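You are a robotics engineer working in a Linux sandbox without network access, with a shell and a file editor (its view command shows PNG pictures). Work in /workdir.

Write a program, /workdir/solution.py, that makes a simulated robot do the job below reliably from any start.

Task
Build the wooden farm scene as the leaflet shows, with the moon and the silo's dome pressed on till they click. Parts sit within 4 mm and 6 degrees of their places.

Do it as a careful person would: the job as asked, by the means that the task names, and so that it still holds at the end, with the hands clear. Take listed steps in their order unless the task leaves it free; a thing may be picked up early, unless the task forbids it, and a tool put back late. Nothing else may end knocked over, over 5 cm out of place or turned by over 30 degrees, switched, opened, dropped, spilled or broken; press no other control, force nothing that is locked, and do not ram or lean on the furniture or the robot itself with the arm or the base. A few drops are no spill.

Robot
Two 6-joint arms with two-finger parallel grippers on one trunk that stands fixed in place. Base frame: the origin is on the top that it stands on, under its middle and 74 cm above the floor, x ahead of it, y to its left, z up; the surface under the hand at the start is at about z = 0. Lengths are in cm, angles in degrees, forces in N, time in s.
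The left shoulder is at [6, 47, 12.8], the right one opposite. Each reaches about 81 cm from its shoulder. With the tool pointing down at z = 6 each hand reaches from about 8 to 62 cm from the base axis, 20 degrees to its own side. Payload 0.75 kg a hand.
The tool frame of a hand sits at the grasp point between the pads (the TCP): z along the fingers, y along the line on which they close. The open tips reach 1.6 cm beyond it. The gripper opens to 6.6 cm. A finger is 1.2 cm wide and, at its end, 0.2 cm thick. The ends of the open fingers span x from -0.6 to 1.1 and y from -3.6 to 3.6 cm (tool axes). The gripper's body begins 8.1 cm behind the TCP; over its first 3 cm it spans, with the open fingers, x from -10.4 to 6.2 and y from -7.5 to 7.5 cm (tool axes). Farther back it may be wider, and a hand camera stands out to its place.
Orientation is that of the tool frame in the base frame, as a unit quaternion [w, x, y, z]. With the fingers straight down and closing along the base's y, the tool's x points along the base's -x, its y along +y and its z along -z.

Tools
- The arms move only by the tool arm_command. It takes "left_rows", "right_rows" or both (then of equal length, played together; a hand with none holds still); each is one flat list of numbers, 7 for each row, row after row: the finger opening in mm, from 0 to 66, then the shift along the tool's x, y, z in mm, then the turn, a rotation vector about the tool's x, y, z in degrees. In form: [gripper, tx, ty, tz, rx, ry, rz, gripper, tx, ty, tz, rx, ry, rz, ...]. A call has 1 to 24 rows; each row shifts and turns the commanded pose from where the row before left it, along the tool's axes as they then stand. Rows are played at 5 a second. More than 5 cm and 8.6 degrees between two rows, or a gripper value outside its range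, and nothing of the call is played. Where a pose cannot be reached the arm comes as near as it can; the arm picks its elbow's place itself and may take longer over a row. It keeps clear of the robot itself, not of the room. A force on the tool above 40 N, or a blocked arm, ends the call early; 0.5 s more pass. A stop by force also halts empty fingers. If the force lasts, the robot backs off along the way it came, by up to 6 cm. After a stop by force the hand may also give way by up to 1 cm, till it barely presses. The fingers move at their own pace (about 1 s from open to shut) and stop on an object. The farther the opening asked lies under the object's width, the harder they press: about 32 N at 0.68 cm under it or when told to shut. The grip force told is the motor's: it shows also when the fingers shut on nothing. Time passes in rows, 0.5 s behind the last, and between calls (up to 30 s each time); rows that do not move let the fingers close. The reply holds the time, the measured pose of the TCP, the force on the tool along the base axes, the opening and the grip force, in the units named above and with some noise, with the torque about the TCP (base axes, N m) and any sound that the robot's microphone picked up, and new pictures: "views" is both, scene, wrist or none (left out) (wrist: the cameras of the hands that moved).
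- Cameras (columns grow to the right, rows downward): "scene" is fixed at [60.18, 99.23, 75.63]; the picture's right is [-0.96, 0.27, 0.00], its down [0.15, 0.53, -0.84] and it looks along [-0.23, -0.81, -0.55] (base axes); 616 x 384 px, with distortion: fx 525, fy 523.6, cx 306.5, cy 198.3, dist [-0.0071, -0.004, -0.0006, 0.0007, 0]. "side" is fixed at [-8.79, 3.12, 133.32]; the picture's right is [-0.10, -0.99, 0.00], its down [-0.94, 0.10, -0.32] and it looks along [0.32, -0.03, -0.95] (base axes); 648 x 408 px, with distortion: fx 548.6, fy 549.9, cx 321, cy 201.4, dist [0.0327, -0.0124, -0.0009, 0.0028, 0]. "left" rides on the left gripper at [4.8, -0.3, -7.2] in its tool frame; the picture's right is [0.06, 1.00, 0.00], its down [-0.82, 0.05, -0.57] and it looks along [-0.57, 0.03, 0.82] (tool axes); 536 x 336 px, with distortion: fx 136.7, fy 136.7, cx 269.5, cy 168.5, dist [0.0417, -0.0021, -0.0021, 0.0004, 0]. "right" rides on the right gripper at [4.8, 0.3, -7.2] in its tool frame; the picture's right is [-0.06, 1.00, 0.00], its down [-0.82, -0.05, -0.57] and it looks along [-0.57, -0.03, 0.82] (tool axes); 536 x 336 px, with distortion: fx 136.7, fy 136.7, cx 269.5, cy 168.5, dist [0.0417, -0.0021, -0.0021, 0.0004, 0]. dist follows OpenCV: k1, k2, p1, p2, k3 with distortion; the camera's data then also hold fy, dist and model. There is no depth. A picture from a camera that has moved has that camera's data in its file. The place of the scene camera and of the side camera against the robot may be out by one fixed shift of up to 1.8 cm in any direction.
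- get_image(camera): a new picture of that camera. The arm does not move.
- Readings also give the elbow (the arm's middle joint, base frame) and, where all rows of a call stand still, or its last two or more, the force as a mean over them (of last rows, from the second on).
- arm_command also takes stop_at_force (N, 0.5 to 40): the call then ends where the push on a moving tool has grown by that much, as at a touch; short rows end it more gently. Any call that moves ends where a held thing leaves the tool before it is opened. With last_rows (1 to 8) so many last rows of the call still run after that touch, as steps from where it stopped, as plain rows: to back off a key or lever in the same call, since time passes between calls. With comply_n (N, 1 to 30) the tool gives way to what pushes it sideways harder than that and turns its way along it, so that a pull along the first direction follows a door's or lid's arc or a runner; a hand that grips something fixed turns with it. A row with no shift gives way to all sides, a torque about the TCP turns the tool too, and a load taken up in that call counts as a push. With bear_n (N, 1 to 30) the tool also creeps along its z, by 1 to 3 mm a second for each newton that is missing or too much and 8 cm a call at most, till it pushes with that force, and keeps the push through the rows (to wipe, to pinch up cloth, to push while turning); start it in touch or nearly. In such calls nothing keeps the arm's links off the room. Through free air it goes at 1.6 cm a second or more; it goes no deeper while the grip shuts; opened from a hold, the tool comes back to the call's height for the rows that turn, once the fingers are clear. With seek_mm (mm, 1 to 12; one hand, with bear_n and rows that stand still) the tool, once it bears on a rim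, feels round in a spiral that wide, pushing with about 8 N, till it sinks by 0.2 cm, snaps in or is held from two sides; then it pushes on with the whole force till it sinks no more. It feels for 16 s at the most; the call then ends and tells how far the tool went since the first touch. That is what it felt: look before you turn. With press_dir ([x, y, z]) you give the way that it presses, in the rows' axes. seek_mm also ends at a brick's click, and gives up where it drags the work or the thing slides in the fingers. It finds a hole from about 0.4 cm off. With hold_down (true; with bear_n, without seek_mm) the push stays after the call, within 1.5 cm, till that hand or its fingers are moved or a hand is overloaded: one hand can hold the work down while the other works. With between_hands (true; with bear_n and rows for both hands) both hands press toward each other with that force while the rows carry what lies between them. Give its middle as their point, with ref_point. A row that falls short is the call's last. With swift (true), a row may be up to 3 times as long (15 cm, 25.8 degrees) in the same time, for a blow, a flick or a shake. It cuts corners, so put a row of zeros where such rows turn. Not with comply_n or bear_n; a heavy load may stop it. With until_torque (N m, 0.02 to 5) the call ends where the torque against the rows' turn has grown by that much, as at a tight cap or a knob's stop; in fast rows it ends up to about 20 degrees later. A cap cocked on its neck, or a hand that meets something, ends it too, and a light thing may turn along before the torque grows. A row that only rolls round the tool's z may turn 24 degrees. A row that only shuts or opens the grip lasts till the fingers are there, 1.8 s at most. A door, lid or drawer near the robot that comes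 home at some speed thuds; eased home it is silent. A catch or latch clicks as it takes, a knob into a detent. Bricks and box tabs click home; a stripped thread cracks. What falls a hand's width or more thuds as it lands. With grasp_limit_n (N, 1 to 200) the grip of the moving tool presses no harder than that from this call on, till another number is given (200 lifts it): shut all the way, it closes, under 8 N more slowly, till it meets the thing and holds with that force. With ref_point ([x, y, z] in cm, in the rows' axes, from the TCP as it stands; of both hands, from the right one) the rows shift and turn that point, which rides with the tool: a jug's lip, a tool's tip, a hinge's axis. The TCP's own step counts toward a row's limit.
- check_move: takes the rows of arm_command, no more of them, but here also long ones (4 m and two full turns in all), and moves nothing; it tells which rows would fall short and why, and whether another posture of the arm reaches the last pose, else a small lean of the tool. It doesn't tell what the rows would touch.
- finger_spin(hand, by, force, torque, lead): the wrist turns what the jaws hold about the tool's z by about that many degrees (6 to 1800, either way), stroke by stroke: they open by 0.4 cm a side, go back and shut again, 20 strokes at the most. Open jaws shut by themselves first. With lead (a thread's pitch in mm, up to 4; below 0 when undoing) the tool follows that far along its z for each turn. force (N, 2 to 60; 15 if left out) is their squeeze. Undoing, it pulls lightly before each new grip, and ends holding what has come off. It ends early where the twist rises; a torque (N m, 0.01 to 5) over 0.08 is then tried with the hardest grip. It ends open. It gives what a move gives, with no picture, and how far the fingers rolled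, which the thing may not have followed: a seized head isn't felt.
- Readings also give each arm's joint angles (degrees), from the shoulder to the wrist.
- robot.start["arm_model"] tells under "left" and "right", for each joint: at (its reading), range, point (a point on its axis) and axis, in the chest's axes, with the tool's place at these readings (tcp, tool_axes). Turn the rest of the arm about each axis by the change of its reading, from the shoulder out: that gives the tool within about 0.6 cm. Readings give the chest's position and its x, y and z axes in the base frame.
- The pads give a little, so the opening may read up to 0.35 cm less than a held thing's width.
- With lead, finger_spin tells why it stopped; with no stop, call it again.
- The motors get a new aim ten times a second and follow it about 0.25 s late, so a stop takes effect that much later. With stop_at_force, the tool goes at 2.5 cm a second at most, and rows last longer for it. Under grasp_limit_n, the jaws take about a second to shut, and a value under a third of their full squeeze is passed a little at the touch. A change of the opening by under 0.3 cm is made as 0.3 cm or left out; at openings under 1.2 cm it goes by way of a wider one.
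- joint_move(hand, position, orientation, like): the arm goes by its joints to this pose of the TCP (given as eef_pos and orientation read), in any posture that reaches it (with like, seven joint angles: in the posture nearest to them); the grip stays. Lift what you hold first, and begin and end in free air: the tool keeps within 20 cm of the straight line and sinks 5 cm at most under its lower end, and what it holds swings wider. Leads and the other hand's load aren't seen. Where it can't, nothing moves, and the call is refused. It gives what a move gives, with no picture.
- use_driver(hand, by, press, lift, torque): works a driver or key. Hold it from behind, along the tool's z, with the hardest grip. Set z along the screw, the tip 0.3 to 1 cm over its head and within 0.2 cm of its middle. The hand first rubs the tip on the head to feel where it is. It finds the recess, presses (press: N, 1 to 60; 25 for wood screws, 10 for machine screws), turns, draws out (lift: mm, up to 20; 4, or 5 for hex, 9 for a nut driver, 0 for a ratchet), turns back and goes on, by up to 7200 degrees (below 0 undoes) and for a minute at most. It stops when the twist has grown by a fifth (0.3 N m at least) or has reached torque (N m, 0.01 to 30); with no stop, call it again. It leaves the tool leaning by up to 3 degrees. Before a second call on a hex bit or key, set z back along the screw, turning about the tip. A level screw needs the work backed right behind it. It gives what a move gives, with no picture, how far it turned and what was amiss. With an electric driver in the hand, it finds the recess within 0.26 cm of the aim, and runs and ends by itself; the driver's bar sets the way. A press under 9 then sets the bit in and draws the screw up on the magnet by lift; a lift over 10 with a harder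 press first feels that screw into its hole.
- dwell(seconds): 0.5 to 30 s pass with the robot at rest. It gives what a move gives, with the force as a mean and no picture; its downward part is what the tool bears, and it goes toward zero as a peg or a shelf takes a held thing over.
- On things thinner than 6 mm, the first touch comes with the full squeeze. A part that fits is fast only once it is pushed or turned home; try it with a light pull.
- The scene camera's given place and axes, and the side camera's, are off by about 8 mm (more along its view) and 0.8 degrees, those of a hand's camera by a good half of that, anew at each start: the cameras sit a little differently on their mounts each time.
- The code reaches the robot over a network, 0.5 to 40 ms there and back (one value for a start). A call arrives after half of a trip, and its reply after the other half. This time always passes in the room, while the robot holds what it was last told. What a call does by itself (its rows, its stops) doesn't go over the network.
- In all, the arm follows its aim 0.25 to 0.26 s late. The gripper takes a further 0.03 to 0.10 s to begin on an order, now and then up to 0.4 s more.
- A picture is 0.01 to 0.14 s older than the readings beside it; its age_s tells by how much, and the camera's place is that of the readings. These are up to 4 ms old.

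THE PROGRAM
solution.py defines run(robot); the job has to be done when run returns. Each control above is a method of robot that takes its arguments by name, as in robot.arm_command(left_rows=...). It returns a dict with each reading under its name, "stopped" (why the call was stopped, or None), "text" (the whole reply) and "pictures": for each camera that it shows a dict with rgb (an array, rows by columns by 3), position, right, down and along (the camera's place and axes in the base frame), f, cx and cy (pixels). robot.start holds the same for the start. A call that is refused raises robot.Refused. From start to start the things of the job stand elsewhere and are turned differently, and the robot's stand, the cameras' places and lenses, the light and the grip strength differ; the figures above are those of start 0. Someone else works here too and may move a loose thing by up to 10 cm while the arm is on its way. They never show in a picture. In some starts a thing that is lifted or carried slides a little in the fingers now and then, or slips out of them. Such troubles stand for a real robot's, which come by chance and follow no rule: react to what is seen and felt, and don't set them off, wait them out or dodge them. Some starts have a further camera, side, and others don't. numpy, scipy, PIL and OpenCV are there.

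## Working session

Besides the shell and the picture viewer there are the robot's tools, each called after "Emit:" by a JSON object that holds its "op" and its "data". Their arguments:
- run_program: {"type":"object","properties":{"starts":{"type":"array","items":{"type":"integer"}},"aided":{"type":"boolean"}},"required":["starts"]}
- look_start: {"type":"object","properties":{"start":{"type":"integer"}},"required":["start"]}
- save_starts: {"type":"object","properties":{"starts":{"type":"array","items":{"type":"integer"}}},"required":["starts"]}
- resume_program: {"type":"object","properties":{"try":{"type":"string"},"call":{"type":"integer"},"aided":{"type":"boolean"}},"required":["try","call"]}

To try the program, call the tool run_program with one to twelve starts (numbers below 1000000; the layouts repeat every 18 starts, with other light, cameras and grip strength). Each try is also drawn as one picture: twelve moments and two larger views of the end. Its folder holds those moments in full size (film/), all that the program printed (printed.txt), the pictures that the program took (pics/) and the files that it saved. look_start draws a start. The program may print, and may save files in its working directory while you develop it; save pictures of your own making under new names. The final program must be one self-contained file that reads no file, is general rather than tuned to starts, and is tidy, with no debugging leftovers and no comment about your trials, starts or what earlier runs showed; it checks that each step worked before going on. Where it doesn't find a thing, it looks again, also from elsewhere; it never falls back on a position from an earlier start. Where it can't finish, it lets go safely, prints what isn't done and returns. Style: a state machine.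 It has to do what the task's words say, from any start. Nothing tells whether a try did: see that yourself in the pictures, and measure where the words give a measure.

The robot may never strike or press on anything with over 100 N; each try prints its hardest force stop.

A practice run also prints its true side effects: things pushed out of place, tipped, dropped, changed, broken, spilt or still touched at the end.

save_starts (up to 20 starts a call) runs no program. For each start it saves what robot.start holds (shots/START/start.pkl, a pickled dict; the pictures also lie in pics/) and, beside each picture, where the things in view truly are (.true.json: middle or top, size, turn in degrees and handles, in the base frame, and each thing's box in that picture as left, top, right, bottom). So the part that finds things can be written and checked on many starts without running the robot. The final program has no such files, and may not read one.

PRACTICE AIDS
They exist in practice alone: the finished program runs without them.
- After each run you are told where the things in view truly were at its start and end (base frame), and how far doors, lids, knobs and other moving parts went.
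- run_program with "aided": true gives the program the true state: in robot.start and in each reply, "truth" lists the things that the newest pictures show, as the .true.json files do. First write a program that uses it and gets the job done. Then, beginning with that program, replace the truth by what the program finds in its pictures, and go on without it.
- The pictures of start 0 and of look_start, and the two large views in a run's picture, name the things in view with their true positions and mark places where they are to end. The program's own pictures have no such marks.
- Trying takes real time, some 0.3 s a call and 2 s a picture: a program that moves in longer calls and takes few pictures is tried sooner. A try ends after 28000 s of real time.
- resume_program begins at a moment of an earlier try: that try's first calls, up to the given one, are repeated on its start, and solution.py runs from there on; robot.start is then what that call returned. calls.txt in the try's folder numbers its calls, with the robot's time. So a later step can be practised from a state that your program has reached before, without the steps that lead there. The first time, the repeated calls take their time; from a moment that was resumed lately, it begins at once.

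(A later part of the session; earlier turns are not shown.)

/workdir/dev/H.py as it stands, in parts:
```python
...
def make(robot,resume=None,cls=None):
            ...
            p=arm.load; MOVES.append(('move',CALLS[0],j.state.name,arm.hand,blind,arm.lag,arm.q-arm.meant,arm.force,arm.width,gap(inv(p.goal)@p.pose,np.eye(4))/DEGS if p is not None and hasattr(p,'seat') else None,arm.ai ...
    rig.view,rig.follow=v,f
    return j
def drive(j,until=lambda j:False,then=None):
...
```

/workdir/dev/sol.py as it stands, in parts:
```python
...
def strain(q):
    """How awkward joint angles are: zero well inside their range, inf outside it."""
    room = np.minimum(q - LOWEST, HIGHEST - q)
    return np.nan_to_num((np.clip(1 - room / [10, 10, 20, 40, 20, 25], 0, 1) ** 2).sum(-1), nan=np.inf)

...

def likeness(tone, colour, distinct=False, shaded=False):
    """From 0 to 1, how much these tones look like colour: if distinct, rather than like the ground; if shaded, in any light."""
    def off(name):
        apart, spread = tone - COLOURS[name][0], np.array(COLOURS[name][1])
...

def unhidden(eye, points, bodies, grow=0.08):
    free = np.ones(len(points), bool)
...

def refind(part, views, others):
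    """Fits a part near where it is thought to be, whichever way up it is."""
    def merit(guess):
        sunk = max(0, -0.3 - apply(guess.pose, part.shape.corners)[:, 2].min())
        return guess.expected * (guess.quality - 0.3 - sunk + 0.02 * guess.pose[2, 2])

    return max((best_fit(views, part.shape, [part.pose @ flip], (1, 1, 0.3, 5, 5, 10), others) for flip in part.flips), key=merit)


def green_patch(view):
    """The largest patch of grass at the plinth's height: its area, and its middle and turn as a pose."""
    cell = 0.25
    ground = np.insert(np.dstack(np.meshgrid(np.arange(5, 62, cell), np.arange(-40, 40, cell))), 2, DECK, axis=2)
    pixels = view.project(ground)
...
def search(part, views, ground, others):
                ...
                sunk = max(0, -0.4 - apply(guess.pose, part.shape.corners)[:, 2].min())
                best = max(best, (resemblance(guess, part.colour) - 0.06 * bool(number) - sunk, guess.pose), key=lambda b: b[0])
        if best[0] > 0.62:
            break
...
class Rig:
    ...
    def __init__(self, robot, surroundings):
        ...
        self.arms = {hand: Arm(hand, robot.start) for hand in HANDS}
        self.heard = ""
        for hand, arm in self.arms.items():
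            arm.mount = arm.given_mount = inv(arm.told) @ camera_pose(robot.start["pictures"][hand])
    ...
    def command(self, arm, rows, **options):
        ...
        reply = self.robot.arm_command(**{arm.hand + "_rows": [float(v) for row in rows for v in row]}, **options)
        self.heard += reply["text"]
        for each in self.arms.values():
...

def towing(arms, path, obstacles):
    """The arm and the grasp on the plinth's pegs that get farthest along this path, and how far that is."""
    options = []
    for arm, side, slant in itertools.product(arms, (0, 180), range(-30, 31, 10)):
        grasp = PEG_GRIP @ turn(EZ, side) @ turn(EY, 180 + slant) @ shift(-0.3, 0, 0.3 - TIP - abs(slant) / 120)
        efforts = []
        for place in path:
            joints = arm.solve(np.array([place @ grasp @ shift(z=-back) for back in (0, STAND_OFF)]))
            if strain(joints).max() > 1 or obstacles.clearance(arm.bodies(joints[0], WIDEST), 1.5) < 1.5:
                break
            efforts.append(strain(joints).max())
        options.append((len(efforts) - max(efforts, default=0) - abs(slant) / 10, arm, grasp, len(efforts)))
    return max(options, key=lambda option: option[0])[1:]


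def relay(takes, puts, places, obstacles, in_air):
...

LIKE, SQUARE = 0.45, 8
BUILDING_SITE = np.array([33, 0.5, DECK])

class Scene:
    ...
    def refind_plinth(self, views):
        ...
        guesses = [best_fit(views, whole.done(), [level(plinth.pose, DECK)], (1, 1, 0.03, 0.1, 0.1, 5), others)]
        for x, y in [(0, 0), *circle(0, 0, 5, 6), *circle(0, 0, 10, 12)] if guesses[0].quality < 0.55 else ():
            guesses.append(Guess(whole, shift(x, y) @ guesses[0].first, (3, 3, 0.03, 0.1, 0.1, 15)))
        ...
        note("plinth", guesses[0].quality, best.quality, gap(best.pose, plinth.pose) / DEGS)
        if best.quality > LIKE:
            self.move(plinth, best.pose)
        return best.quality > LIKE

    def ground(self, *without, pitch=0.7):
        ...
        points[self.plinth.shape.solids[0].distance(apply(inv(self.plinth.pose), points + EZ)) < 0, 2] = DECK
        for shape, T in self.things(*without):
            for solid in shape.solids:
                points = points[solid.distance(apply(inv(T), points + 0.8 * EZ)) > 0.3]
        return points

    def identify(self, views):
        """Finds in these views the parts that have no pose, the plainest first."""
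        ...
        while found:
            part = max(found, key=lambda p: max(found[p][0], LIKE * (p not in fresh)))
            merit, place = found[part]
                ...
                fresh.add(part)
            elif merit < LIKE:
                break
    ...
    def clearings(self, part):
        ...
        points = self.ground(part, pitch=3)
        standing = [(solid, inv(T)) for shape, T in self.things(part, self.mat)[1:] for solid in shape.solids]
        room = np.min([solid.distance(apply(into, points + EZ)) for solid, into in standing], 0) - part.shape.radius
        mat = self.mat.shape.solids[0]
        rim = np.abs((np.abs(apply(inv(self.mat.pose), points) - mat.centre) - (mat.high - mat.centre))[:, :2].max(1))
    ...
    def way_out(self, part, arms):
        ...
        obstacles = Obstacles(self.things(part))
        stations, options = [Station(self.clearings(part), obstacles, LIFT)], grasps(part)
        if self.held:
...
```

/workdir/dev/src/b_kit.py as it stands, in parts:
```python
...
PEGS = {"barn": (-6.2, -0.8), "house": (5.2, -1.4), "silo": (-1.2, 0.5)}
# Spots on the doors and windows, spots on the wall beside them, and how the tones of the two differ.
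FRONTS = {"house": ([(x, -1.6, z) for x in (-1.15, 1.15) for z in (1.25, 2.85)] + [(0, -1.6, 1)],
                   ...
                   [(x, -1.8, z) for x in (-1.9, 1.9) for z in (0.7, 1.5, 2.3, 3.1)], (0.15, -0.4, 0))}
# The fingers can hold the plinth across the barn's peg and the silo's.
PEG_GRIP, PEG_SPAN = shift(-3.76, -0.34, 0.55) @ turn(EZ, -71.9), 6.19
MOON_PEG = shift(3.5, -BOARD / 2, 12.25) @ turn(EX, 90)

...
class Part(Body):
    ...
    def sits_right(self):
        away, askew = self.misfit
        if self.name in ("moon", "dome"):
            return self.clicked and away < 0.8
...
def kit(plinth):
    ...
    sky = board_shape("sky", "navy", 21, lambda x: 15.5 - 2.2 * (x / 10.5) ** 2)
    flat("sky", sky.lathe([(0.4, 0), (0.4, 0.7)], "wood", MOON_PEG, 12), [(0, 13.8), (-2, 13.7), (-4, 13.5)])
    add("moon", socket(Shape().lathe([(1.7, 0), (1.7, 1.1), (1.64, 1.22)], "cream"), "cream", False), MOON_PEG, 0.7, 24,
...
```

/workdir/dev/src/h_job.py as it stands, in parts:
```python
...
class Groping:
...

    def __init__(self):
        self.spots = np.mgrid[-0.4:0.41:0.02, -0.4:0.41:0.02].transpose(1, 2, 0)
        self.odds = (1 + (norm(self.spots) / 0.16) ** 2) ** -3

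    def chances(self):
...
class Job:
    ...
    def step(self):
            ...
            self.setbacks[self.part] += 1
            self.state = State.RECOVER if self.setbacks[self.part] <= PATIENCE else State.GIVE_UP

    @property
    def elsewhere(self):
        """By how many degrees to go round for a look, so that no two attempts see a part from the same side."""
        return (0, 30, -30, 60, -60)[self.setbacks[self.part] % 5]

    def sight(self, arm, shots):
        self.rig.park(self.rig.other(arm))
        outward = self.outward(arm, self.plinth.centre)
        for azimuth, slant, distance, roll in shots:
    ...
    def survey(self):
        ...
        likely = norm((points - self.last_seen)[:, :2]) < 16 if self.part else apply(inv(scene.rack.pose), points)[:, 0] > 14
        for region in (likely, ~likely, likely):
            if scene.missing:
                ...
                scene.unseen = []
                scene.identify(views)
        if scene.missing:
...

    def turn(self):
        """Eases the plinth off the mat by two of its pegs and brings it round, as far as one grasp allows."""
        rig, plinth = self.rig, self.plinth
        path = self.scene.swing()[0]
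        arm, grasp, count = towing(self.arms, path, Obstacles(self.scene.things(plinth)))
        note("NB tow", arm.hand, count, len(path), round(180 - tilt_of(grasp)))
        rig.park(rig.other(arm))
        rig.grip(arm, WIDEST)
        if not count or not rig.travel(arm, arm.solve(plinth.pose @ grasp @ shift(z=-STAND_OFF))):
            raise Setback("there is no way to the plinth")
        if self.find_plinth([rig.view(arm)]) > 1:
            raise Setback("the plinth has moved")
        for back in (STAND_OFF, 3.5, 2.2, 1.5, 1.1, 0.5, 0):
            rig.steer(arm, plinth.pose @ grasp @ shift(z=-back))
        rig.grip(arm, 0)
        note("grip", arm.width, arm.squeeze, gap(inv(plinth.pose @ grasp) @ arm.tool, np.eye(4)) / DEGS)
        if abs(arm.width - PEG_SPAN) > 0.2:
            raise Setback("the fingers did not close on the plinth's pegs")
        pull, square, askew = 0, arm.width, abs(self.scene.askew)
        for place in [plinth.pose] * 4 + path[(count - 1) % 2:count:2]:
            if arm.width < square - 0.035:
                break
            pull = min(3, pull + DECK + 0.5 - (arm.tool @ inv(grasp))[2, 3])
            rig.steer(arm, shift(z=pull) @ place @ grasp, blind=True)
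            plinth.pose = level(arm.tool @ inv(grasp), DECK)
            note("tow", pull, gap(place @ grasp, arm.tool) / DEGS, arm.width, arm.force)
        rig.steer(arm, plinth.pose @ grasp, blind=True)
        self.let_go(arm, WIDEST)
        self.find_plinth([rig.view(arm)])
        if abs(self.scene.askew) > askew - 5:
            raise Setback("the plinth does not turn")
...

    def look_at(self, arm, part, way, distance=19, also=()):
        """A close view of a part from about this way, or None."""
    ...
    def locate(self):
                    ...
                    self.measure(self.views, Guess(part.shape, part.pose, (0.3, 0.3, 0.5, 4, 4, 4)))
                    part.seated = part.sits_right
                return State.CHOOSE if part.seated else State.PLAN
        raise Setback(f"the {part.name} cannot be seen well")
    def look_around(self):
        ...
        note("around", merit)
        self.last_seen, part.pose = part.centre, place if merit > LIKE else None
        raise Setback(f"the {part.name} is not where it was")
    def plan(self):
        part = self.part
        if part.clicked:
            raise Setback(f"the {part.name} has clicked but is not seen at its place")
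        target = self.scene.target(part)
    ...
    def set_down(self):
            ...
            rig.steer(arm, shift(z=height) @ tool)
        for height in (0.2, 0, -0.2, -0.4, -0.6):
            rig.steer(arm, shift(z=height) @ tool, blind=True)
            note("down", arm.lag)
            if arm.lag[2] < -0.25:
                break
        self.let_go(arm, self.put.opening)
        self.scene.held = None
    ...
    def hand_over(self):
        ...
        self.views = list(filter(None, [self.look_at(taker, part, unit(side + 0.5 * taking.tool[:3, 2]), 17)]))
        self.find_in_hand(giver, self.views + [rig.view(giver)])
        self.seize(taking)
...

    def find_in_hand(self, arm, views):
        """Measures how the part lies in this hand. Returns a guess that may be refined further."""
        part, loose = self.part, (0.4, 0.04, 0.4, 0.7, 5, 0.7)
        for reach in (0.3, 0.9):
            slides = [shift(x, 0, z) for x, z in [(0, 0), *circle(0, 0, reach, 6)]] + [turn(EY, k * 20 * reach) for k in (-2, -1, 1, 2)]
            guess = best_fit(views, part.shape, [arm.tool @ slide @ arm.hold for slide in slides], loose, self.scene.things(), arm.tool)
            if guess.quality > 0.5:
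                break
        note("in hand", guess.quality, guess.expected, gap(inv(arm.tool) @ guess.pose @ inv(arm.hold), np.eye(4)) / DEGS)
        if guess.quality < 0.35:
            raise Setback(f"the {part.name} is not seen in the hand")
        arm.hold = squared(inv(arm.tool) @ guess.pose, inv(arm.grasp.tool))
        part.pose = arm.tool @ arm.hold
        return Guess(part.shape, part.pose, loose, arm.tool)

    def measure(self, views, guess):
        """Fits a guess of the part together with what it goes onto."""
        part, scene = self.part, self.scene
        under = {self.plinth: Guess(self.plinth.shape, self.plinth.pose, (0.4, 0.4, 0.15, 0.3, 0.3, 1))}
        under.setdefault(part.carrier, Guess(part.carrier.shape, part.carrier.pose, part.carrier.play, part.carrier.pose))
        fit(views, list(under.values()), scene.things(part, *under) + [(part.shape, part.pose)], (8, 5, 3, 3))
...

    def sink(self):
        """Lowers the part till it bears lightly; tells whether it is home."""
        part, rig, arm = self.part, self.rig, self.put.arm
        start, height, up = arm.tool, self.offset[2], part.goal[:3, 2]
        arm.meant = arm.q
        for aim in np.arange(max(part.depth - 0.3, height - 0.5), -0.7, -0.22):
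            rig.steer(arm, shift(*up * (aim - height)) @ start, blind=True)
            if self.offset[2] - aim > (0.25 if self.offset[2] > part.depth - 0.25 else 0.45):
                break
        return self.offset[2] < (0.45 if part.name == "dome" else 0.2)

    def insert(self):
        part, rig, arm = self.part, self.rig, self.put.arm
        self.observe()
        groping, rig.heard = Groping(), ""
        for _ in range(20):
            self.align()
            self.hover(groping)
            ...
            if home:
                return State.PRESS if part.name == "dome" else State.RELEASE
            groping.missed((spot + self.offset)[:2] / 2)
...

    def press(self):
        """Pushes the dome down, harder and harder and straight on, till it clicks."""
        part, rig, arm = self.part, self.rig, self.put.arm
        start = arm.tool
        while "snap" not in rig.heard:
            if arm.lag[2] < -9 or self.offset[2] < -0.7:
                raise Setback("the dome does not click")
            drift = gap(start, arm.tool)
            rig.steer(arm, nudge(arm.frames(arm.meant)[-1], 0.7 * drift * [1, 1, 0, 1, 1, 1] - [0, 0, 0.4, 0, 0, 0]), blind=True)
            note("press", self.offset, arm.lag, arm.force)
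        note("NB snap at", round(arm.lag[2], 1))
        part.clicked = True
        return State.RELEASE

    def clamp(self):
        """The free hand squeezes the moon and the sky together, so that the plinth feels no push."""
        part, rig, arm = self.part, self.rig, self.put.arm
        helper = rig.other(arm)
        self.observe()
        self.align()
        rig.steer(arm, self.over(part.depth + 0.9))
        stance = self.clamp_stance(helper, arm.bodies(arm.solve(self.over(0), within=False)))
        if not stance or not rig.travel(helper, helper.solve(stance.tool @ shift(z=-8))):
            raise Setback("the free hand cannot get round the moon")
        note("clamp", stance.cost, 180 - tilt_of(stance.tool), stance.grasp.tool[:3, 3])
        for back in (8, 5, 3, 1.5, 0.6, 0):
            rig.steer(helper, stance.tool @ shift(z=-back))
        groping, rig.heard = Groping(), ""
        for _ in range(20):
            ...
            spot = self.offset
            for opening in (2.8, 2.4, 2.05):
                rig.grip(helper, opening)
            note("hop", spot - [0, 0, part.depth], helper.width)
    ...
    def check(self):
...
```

```bash
cd /workdir/dev && cat > hq.py <<'EOF'
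import sys,glob,numpy as np,cv2
from util import grid
R=[]
for d in sum((sorted(glob.glob(f'/workdir/runs/{r}*')) for r in sys.argv[1:]),[]):
    for l in open(d+'/notes.txt'):
        w=l.replace('[',' ').replace(']',' ').split()
        if not w: continue
        if w[0]=='==': part=' '.join(w[2:-4]); n=0
        if w[0]=='plan': arm=w[2]
        if w[0]=='hop' and len(w)==7 and n<12: n+=1; R.append((arm=='left',any(k in part for k in('sky','hill','cow','fence')),*map(float,w[1:])))
R=np.array(R); print(np.histogram(R[:,7],[-2,-.55,-.35,-.25,-.2,-.15,-.1,-.05,0,.05,.1,.15,.2,.5])[0]); ims=[]
for m in ((R[:,0]==1)&(R[:,1]==1),(R[:,0]==1)&(R[:,1]==0),(R[:,0]==0)&(R[:,1]==0)):
    im=np.full((250,250,3),255,'u1'); cv2.line(im,(125,0),(125,250),(200,)*3); cv2.line(im,(0,125),(250,125),(200,)*3); cv2.circle(im,(125,125),50,(200,)*3)
    for r in R[m]: cv2.circle(im,(int(125+500*r[2]+np.random.randn()),int(125-500*r[3]+np.random.randn())),2,(0,160,0) if r[7]<-.55 else (255,100,0) if r[7]<-.1 else (0,0,255),-1)
    ims.append(im)
cv2.imwrite('/workdir/pics/a.png',grid(ims,3))
EOF
python3 hq.py 025 026 029
```

```text
[135   8  15   6  11  25  11  52  29  10  13   4  23]
```

View /workdir/pics/a.png

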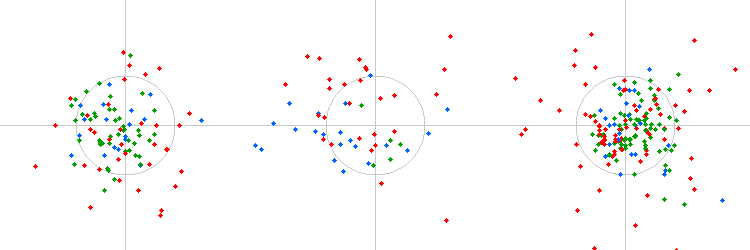

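```bash
cd /workdir/dev && grep 'found.*fir' ../runs/029_start46/notes.txt; ./w 029_start46 1252 1330 '^pq\|^in h\|^meas\|^hop' 100 | head -24; cat > x.py <<'EOF'
from ana import *
L=Log('029_start46'); ims=[]
for f in L.fits:
    if (1252<=f['calls']<=1290 or 1700<=f['calls']<=1745 and f['part']=='left fir') and f['by'] in('<genexpr>','refind'): ims+=L.show(f,0,4,25); print(f['calls'],f['poses'][0][:3,3])
save('/workdir/pics/a.png',thumbs(ims,4,200))
EOF
python3 x.py
```

```text
found left fir 0.86 12 [ 41.   -32.9    0.85] 0
found tall fir 0.84 12 [50.55 -4.51  0.71] 0
found right fir 0.74 12 [ 40.94 -32.93   0.78] 1
found right fir 0.50 1 [36.2  -1.87  5.12] 101
found right fir 0.63 4 [30.89 13.31  2.5 ] 3
found left fir 0.54 3 [30.65 -5.46  2.87] 1
found left fir 0.61 17 [ 60.08 -30.4    2.17] 103
== CHOOSE left fir call 1252
== LOCATE right fir call 1252
located 0.00 [-0.07 0.16 0.02 -2.4 0.97 -0.12]
around 0
SETBACK LOCATE right fir the right fir is not where it was 
== RECOVER right fir call 1262
== LOCATE right fir call 1262
== SURVEY right fir call 1262
found right fir 0.50 1 [36.2 -1.87 5.12] 101
== CHOOSE right fir call 1265
== LOCATE right fir call 1265
located 0.22 [0.02 0.18 -0.04 -3.21 -0.5 8.21]
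around 0.32
SETBACK LOCATE right fir the right fir is not where it was 
== RECOVER right fir call 1271
== LOCATE right fir call 1271
== SURVEY right fir call 1271
found right fir 0.63 4 [30.89 13.31 2.5] 3
== CHOOSE right fir call 1288
== LOCATE right fir call 1288
located 0.61 [0.06 0.28 -0.54 -1.93 2.05 0.42]
== PLAN right fir call 1296
plan left left False 2.20 18.19 4.45
== PICK right fir call 1296
1262 [ 40.81 -32.92   0.8 ]
1271 [35.73 -1.66  4.9 ]
1735 [30.97 13.32  1.97]
```

View /workdir/pics/a.png

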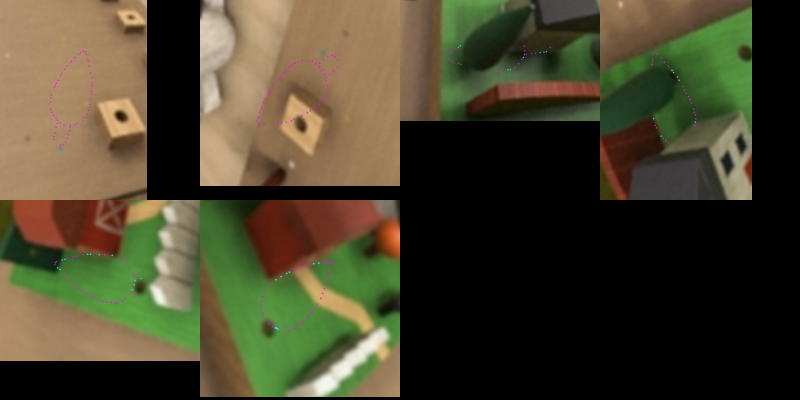

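```bash
cd /workdir/dev && python3 - <<'EOF'
from ed import *
# plinth grip
S("""# The fingers can hold the plinth across the barn's peg and the silo's.
PEG_GRIP, PEG_SPAN = shift(-3.76, -0.34, 0.55) @ turn(EZ, -71.9), 6.19
""","""# The fingers can hold the plinth between its back edge and the slot of either small hill.
PLINTH_GRIPS, PLINTH_SPAN = [shift(x, 6.36, -0.8) for x in (-4.5, 5.2)], 5.67
""")
D('towing','''
def towing(arms, path, obstacles):
    """The arm and the grasp on the plinth that get farthest along this path, and how far that is."""
    options = []
    for arm, tips, side, slant in itertools.product(arms, PLINTH_GRIPS, (0, 180), range(-30, 31, 10)):
        grasp = tips @ turn(EZ, side) @ turn(EY, 180 + slant) @ shift(-0.3, 0, -TIP)
        efforts = []
        for place in path:
            joints = arm.solve(np.array([place @ grasp @ shift(z=-back) for back in (0, STAND_OFF)]))
            if strain(joints).max() > 1 or obstacles.clearance(arm.bodies(joints[0], WIDEST), 1) < 1:
                break
            efforts.append(strain(joints).max())
        options.append((len(efforts) - max(efforts, default=0) - abs(slant) / 10, arm, grasp, len(efforts)))
    return max(options, key=lambda option: option[0])[1:]
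''')
import re
f='src/h_job.py'; t=open(f).read(); a=t.index("    def turn(self)"); b=t.index("    def look_at")
open(f,'w').write(t[:a]+'''    def turn(self):
        """Takes the plinth by its back edge and slides it round, as far as one grasp allows."""
        rig, plinth = self.rig, self.plinth
        path = self.scene.swing()[0]
        arm, grasp, count = towing(self.arms, path, Obstacles(self.scene.things(plinth)))
        note("NB tow", arm.hand, count, len(path), round(180 - tilt_of(grasp)))
        rig.park(rig.other(arm))
        rig.grip(arm, WIDEST)
        if not count or not rig.travel(arm, arm.solve(plinth.pose @ grasp @ shift(z=-STAND_OFF))):
            raise Setback("there is no way to the plinth")
        if self.find_plinth([rig.view(arm)]) > 1:
            raise Setback("the plinth has moved")
        tool = plinth.pose @ shift(y=0.28) @ grasp
        for back in (STAND_OFF, 3.5, 2.2, 1.5, 1.1, 0.5, 0):
            rig.steer(arm, tool @ shift(z=-back))
        rig.grip(arm, 0)
        note("grip", arm.width, arm.squeeze, gap(inv(plinth.pose @ grasp) @ arm.tool, np.eye(4)) / DEGS)
        for place in path[(count - 1) % 2:count:2]:
            if abs(arm.width - PLINTH_SPAN) > 0.4 or arm.tool[2, 3] > tool[2, 3] + 0.4:
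                break
            rig.steer(arm, place @ grasp, blind=True)
            plinth.pose = level(arm.tool @ inv(grasp), DECK)
            note("tow", gap(place @ grasp, arm.tool) / DEGS, arm.width, arm.force)
        self.let_go(arm, PLINTH_SPAN + 0.3)
        rig.grip(arm, WIDEST)
        self.find_plinth([rig.view(arm)])
        if norm(gap(plinth.pose, path[0]) * [1, 1, 0, 0, 0, 20]) < 2:
            raise Setback("the plinth does not turn")

'''+t[b:])
S("""            if guesses[0].quality < 0.55""" if False else "        if best.quality > LIKE:\n            self.move(plinth, best.pose)\n        return best.quality > LIKE\n",
"""        found = best.quality > LIKE and best.expected > 80
        if found:
            self.move(plinth, best.pose)
        return found
""")
S("""        if part:
            return State.PLAN if holders""","""        if self.calibrated:
            self.scene.refind_plinth([rig.view(arm) for arm in self.arms])
        if part:
            return State.PLAN if holders""")
S("""    room = np.minimum(q - LOWEST, HIGHEST - q)
    return np.nan_to_num((np.clip(1 - room / [10, 10, 20, 40, 20, 25], 0, 1) ** 2).sum(-1), nan=np.inf)""",
"""    room = np.minimum((q - LOWEST) / [10, 10, 40, 40, 20, 25], (HIGHEST - q) / [10, 10, 20, 40, 20, 25])
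    return np.nan_to_num((np.clip(1 - room, 0, 1) ** 2).sum(-1), nan=np.inf)""")
S("[(0, 13.8), (-2, 13.7), (-4, 13.5)]","[(0, 13.8), (-2, 13.7), (-4, 13.5), (8.5, 12.5)]")
# sinking
D('sink','''
    def sink(self):
        """Lowers the part till it bears, only lightly if that is on the rim; tells whether it is home."""
        part, rig, arm = self.part, self.rig, self.put.arm
        start, height, up = arm.tool, self.offset[2], part.goal[:3, 2]
        arm.meant = arm.q
        for aim in np.arange(max(part.depth - 0.3, height - 0.5), -0.9, -0.2):
            before = self.offset[2]
            rig.steer(arm, shift(*up * (aim - height)) @ start, blind=True)
            now = self.offset[2]
            enough = 0.3 if abs(now - part.depth + 0.01) < 0.06 else 0.45 if now < 0.2 else 0.8
            if now - aim > enough + 0.3 * (before - now > 0.05):
                break
        return self.offset[2] < (0.45 if part.name == "dome" else 0.2)
''')
S("""    def __init__(self):
        self.spots = np.mgrid[-0.4:0.41:0.02, -0.4:0.41:0.02].transpose(1, 2, 0)
        self.odds = (1 + (norm(self.spots) / 0.16) ** 2) ** -3
""","""    def __init__(self, middle=(0, 0)):
        self.spots = np.mgrid[-0.4:0.41:0.02, -0.4:0.41:0.02].transpose(1, 2, 0)
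        self.odds = (1 + (norm(self.spots - middle) / 0.16) ** 2) ** -3
""")
S("""        self.observe()
        groping, rig.heard = Groping(), ""
""","""        self.observe()
        # A sinking hand strays away from its shoulder.
        groping = Groping(0.04 * unit(apply(inv(part.goal), arm.shoulder)[:2]))
""")
S("""        groping, rig.heard = Groping(), ""
""","""        groping = Groping()
""")
S("""State.PRESS if part.name == "dome" else State.RELEASE""","State.RELEASE")
S("""        self.heard = ""
""","""        self.heard = False
""")
S("""self.heard += reply["text"]""","""self.heard |= "snap" in reply["text"]""")
S("""            if helper.width < 2.3:
                rig.steer(arm, shift(*-0.35 * part.goal[:3, 2]) @ arm.tool, blind=True)
                rig.grip(helper, 0)
                part.clicked = "snap" in rig.heard
                note("clamped" if part.clicked else "NB no snap", helper.width, helper.squeeze)
            if part.clicked:
                break
""","""            if helper.width < 2.25:
                rig.grip(arm, arm.grasp.width + 0.6)
                rig.grip(helper, 0)
                note("clamped" if self.listen() else "NB no snap", helper.width, helper.squeeze)
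                if self.listen():
                    break
                rig.grip(arm, 0)
""")
S("for opening in (2.8, 2.4, 2.05):","for opening in (2.9, 2.5, 2.12):")
S("""            self.state = State.RECOVER if self.setbacks[self.part] <= PATIENCE else State.GIVE_UP
""",'''            self.state = State.RECOVER if self.setbacks[self.part] <= PATIENCE else State.GIVE_UP

    def listen(self):
        """Whether the part has been heard to click."""
        self.part.clicked |= self.rig.heard and self.part.name in CLICKING
        self.rig.heard = False
        return self.part.clicked
''')
S("""if self.name in ("moon", "dome"):""","if self.name in CLICKING:")
S("""# Spots on the doors""","""CLICKING = "moon", "dome"
# Spots on the doors""")
D('press','''
    def press(self):
        """Sets both fingertips on the dome and pushes, harder and harder and straight down, till it clicks."""
        part, rig = self.part, self.rig
        touches = [Grasp(shift(z=0.85) @ turn(EY, 180 + slant) @ shift(-0.3, 0, -1.3 - TIP), (None, EY, 1.3), abs(slant) / 8)
                   for slant in range(-12, 13, 4)]
        found = carries(self.arms, touches, [Station(part.goal @ part.turns, Obstacles(self.scene.things(part)), 0 * EZ)])
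        if not found:
            raise Setback("no hand can press on the dome")
        arm, home = found[0][1][0].arm, found[0][1][0].tool
        rig.park(rig.other(arm))
        if not rig.travel(arm, arm.solve(home @ shift(z=-STAND_OFF))):
            raise Setback("there is no way to the dome")
        rig.grip(arm, touches[0].width)
        for height in (3.5, 2.2, 1.4, 0.9, 0.5):
            rig.steer(arm, shift(z=height) @ home)
        while not self.listen() and arm.lag[2] > -9 and arm.force[2] < 35 and norm(gap(home, arm.tool)[:3]) < 0.9:
            drift = gap(home, arm.tool)
            rig.steer(arm, nudge(arm.frames(arm.meant)[-1], 0.7 * drift * [1, 1, 0, 1, 1, 1] - [0, 0, 0.4, 0, 0, 0]), blind=True)
            note("press", gap(arm.tool, home)[:3], arm.lag, arm.force, arm.width)
        note("NB snap" if part.clicked else "NB no snap", round(arm.lag[2], 1), arm.force[2])
        for height in (0.5, 2, STAND_OFF):
            rig.steer(arm, shift(z=height) @ home, blind=True)
        rig.grip(arm, WIDEST)
        if not part.clicked:
            raise Setback("the dome does not click")
        return State.CHECK
''')
S("""        if guess.quality < 0.35 or not part.sits_right:
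""","""        if not self.listen() and part.perched:
            return State.PRESS
        if guess.quality < 0.35 or not part.sits_right:
""")
S("""                    part.seated = part.sits_right
""","""                    if not self.listen() and part.perched:
                        return State.PRESS
                    part.seated = part.sits_right
""")
S("""        if part.clicked:
            raise Setback(f"the {part.name} has clicked""","""        if self.listen():
            raise Setback(f"the {part.name} has clicked""")
S("""    @property
    def sits_right(self):""",'''    @property
    def perched(self):
        """Whether this is the dome, sitting on its peg and ready to be pressed."""
        x, y, z = apply(inv(self.goal) @ self.pose, self.shape.centre) - self.shape.centre
        return self.name == "dome" and np.hypot(x, y) < 0.35 and z < 0.6

    @property
    def sits_right(self):''')
S("""            if arm.load and not arm.holding:
""","""            if arm.load and (self.listen() or not arm.holding):
""")
# priors
D('find_in_hand','''
    def find_in_hand(self, arm, views):
        """Measures how the part lies in this hand: as before, unless the views tell otherwise. Returns a guess to refine."""
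        part, others = self.part, self.scene.things()
        firm, loose = (0.12, 0.04, 0.12, 0.7, 1.2, 0.7), (0.4, 0.04, 0.4, 0.7, 5, 0.7)
        guess = best_fit(views, part.shape, [arm.tool @ arm.hold], firm, others, arm.tool)
        for reach in (0.3, 0.9):
            slides = [shift(x, 0, z) for x, z in [(0, 0), *circle(0, 0, reach, 6)]] + [turn(EY, k * 20 * reach) for k in (-2, -1, 1, 2)]
            moved = best_fit(views, part.shape, [arm.tool @ slide @ arm.hold for slide in slides], loose, others, arm.tool)
            note("stick", guess.quality, moved.quality)
            guess = moved if moved.quality > guess.quality + 0.05 else guess
            if guess.quality > 0.5:
                break
        note("in hand", guess.quality, guess.expected, gap(inv(arm.tool) @ guess.pose @ inv(arm.hold), np.eye(4)) / DEGS)
        if guess.quality < 0.35:
            raise Setback(f"the {part.name} is not seen in the hand")
        arm.hold = squared(inv(arm.tool) @ guess.pose, inv(arm.grasp.tool))
        part.pose = arm.tool @ arm.hold
        return Guess(part.shape, part.pose, firm, arm.tool)
''')
D('refind','''
def refind(part, views, others):
    """Fits a part near where it is thought to be, whichever way up it is: resting level, unless the views tell otherwise."""
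    def merit(guess):
        sunk = max(0, -0.3 - apply(guess.pose, part.shape.corners)[:, 2].min())
        return guess.expected * (guess.quality - 0.3 - sunk + 0.02 * guess.pose[2, 2])

    free = max((best_fit(views, part.shape, [part.pose @ flip], (1, 1, 0.3, 5, 5, 10), others) for flip in part.flips), key=merit)
    if tilt_of(free.pose) > 8 or part.name in RACK or part.name in HOLES:
        return free
    flat = best_fit(views, part.shape, [level(free.pose, free.pose[2, 3])], (1, 1, 0.3, 0.4, 0.4, 10), others)
    return flat if flat.quality > free.quality - 0.04 else free
''')
S("""def unhidden(eye""",'''def distance(points, bodies):
    return np.min([solid.distance(apply(inv(T), points)) for shape, T in bodies for solid in shape.solids], 0)


def unhidden(eye''')
S("""                best = max(best, (resemblance(guess, part.colour) - 0.06 * bool(number) - sunk, guess.pose), key=lambda b: b[0])
        if best[0] > 0.62:""","""                if distance(apply(guess.pose, [part.bulk.centre]), others) > 0:
                    best = max(best, (resemblance(guess, part.colour) - 0.06 * bool(number) - sunk, guess.pose), key=lambda b: b[0])
        if best[0] > PLAIN:""")
S("""        for shape, T in self.things(*without):
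            for solid in shape.solids:
                points = points[solid.distance(apply(inv(T), points + 0.8 * EZ)) > 0.3]
        return points
""","""        return points[distance(points + 0.8 * EZ, self.things(*without)) > 0.3]
""")
S("""        standing = [(solid, inv(T)) for shape, T in self.things(part, self.mat)[1:] for solid in shape.solids]
        room = np.min([solid.distance(apply(into, points + EZ)) for solid, into in standing], 0) - part.shape.radius
""","""        room = distance(points + EZ, self.things(part, self.mat)[1:]) - part.shape.radius
""")
S("LIKE, SQUARE = 0.45, 8\n","SQUARE = 8\n")
S("""

def likeness(""","""# The resemblance from which a part counts as found for want of a better match, and as plainly found.
LIKE, PLAIN = 0.45, 0.62


def likeness(""".replace("# The res","\n# The res",1))
S("def identify(self, views):","def identify(self, views, least):")
S("LIKE * (p not in fresh)","least * (p not in fresh)")
S("elif merit < LIKE:","elif merit < least:")
S("for region in (likely, ~likely, likely):","for region, least in ((likely, PLAIN), (~likely, PLAIN), (likely, LIKE)):")
S("scene.identify(views)","scene.identify(views, least)")
S("place if merit > LIKE else None","place if merit > PLAIN else None")
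S("[Station(self.clearings(part), obstacles, LIFT)], grasps(part)","[Station([shift(z=0.4) @ T for T in self.clearings(part)], obstacles, LIFT)], grasps(part)")
S("for height in (0.2, 0, -0.2, -0.4, -0.6):","for height in np.arange(0.2, -1.3, -0.2):")
S("""            if arm.lag[2] < -0.25:
                break
        self.let_go""","""            if arm.lag[2] < -0.4:
                break
        self.let_go""")
sub('H.py',"    rig.view,rig.follow=v,f\n","""    grip=rig.grip
    def g(arm,opening,**k):
        if j.state is State.CLAMP and opening==0 and not arm.load and globals().get('PROBE'):
            arm.opening=0
            for lim in (9,12,15,18,21,24,200):
                rig.play(arm,[],rest=6,grasp_limit_n=lim)
                if rig.heard: note('NB moon force',lim,arm.squeeze); break
            rig.play(arm,[],rest=2,grasp_limit_n=200)
        grip(arm,opening,**k)
    rig.view,rig.follow,rig.grip=v,f,g
""")
EOF
echo 'PROBE=1' >> r0.py; python3 build.py H.py r1.py; cat > x.py <<'EOF'
from t3 import *
arms=[Arm(h,load_start(0)) for h in HANDS]
for s in (7,9,14,15,17):
    S=layout(s,False)
    for k in range(5):
        if abs(S.askew)<8: break
        path,b=S.swing(); a,g,c=towing(arms,path,Obstacles(S.things(S.plinth))); S.plinth.pose=path[c-1]
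        print(s,a.hand,c,len(path),round(180-tilt_of(g)),S.plinth.pose[:3,3],round(S.askew))
EOF
python3 x.py; python3 t3.py 0 8 12
```

```text
7 left 30 30 0 [32.  -1.3  3.2] 0
9 right 29 29 0 [32.9 -1.5  3.2] 0
14 left 29 29 0 [33.2  1.9  3.2] 0
15 right 46 46 0 [33.2  0.9  3.2] 0
17 left 32 32 0 [33.   0.8  3.2] 0
0 [barn 4.8] sky:l1.3/27 moo:r3.7/90 wh:l3.8/63 ph:lr5.7/63 gh:l4.1/63 hou:r1.5/0 sil:r1.3/9 bar:r2.5/36 hr:r1.9/0 dom:r2.5/9 br:r2.5/9 tf:r2.8/54 lf:r1.6/18 rf:r1.3/9 at:r4.5/36 cow:l2.3/9 lf:l2.1/9 rf:l2.3/18 15
8 sky:l1.3/27 moo:r3.7/81 wh:l3.8/63 ph:lr5.7/63 gh:l4.0/63 hou:r1.3/9 sil:r1.4/18 bar:l4.2/9 hr:r1.9/9 dom:l2.6/9 br:r2.9/27 tf:r2.6/27 lf:r2.3/36 rf:r1.6/9 at:r2.5/18 cow:l2.3/0 lf:l2.1/9 rf:l2.1/9 15
12 sky:l1.4/36 moo:r3.7/81 wh:l3.8/63 ph:lr6.0/63 gh:l4.0/63 hou:r1.4/0 sil:r1.4/9 bar:r3.1/9 hr:r1.8/0 dom:r2.6/9 br:r2.5/18 tf:r4.5/54 lf:r1.8/27 rf:r1.3/9 at:r1.8/27 cow:l2.3/9 lf:l2.1/9 rf:l2.3/18 13
```

```bash
cd /workdir/dev; ls; wc -l src/*
```

```text
H.py
R.py
ana.py
b
build.py
c1.py
c2.py
cams3.pkl
cap.py
col.pkl
d1.py
d2.py
data.py
e1.py
e2.py
e3.py
e4.py
e5.py
ed.py
explib.py
f1.py
f2.py
found.pkl
g1.py
hp
hq.py
hs.py
k1.py
k2.py
k3.py
k4.py
kcal.pkl
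kin.py
l1.py
l2.py
m1.py
mfit.py
n
o1.py
o2.py
o3.py
o4.py
p1.py
plinth.pkl
r0.py
r1.py
res.py
sfit.py
sol.py
src
sv.py
t1.py
t2.py
t3.py
tones.py
util.py
w
x.py
y.py
   228 src/a_base.py
   223 src/b_kit.py
   211 src/c_arm.py
   431 src/d_see.py
   185 src/e_rig.py
   153 src/f_plan.py
   175 src/g_scene.py
   615 src/h_job.py
  2221 total
```

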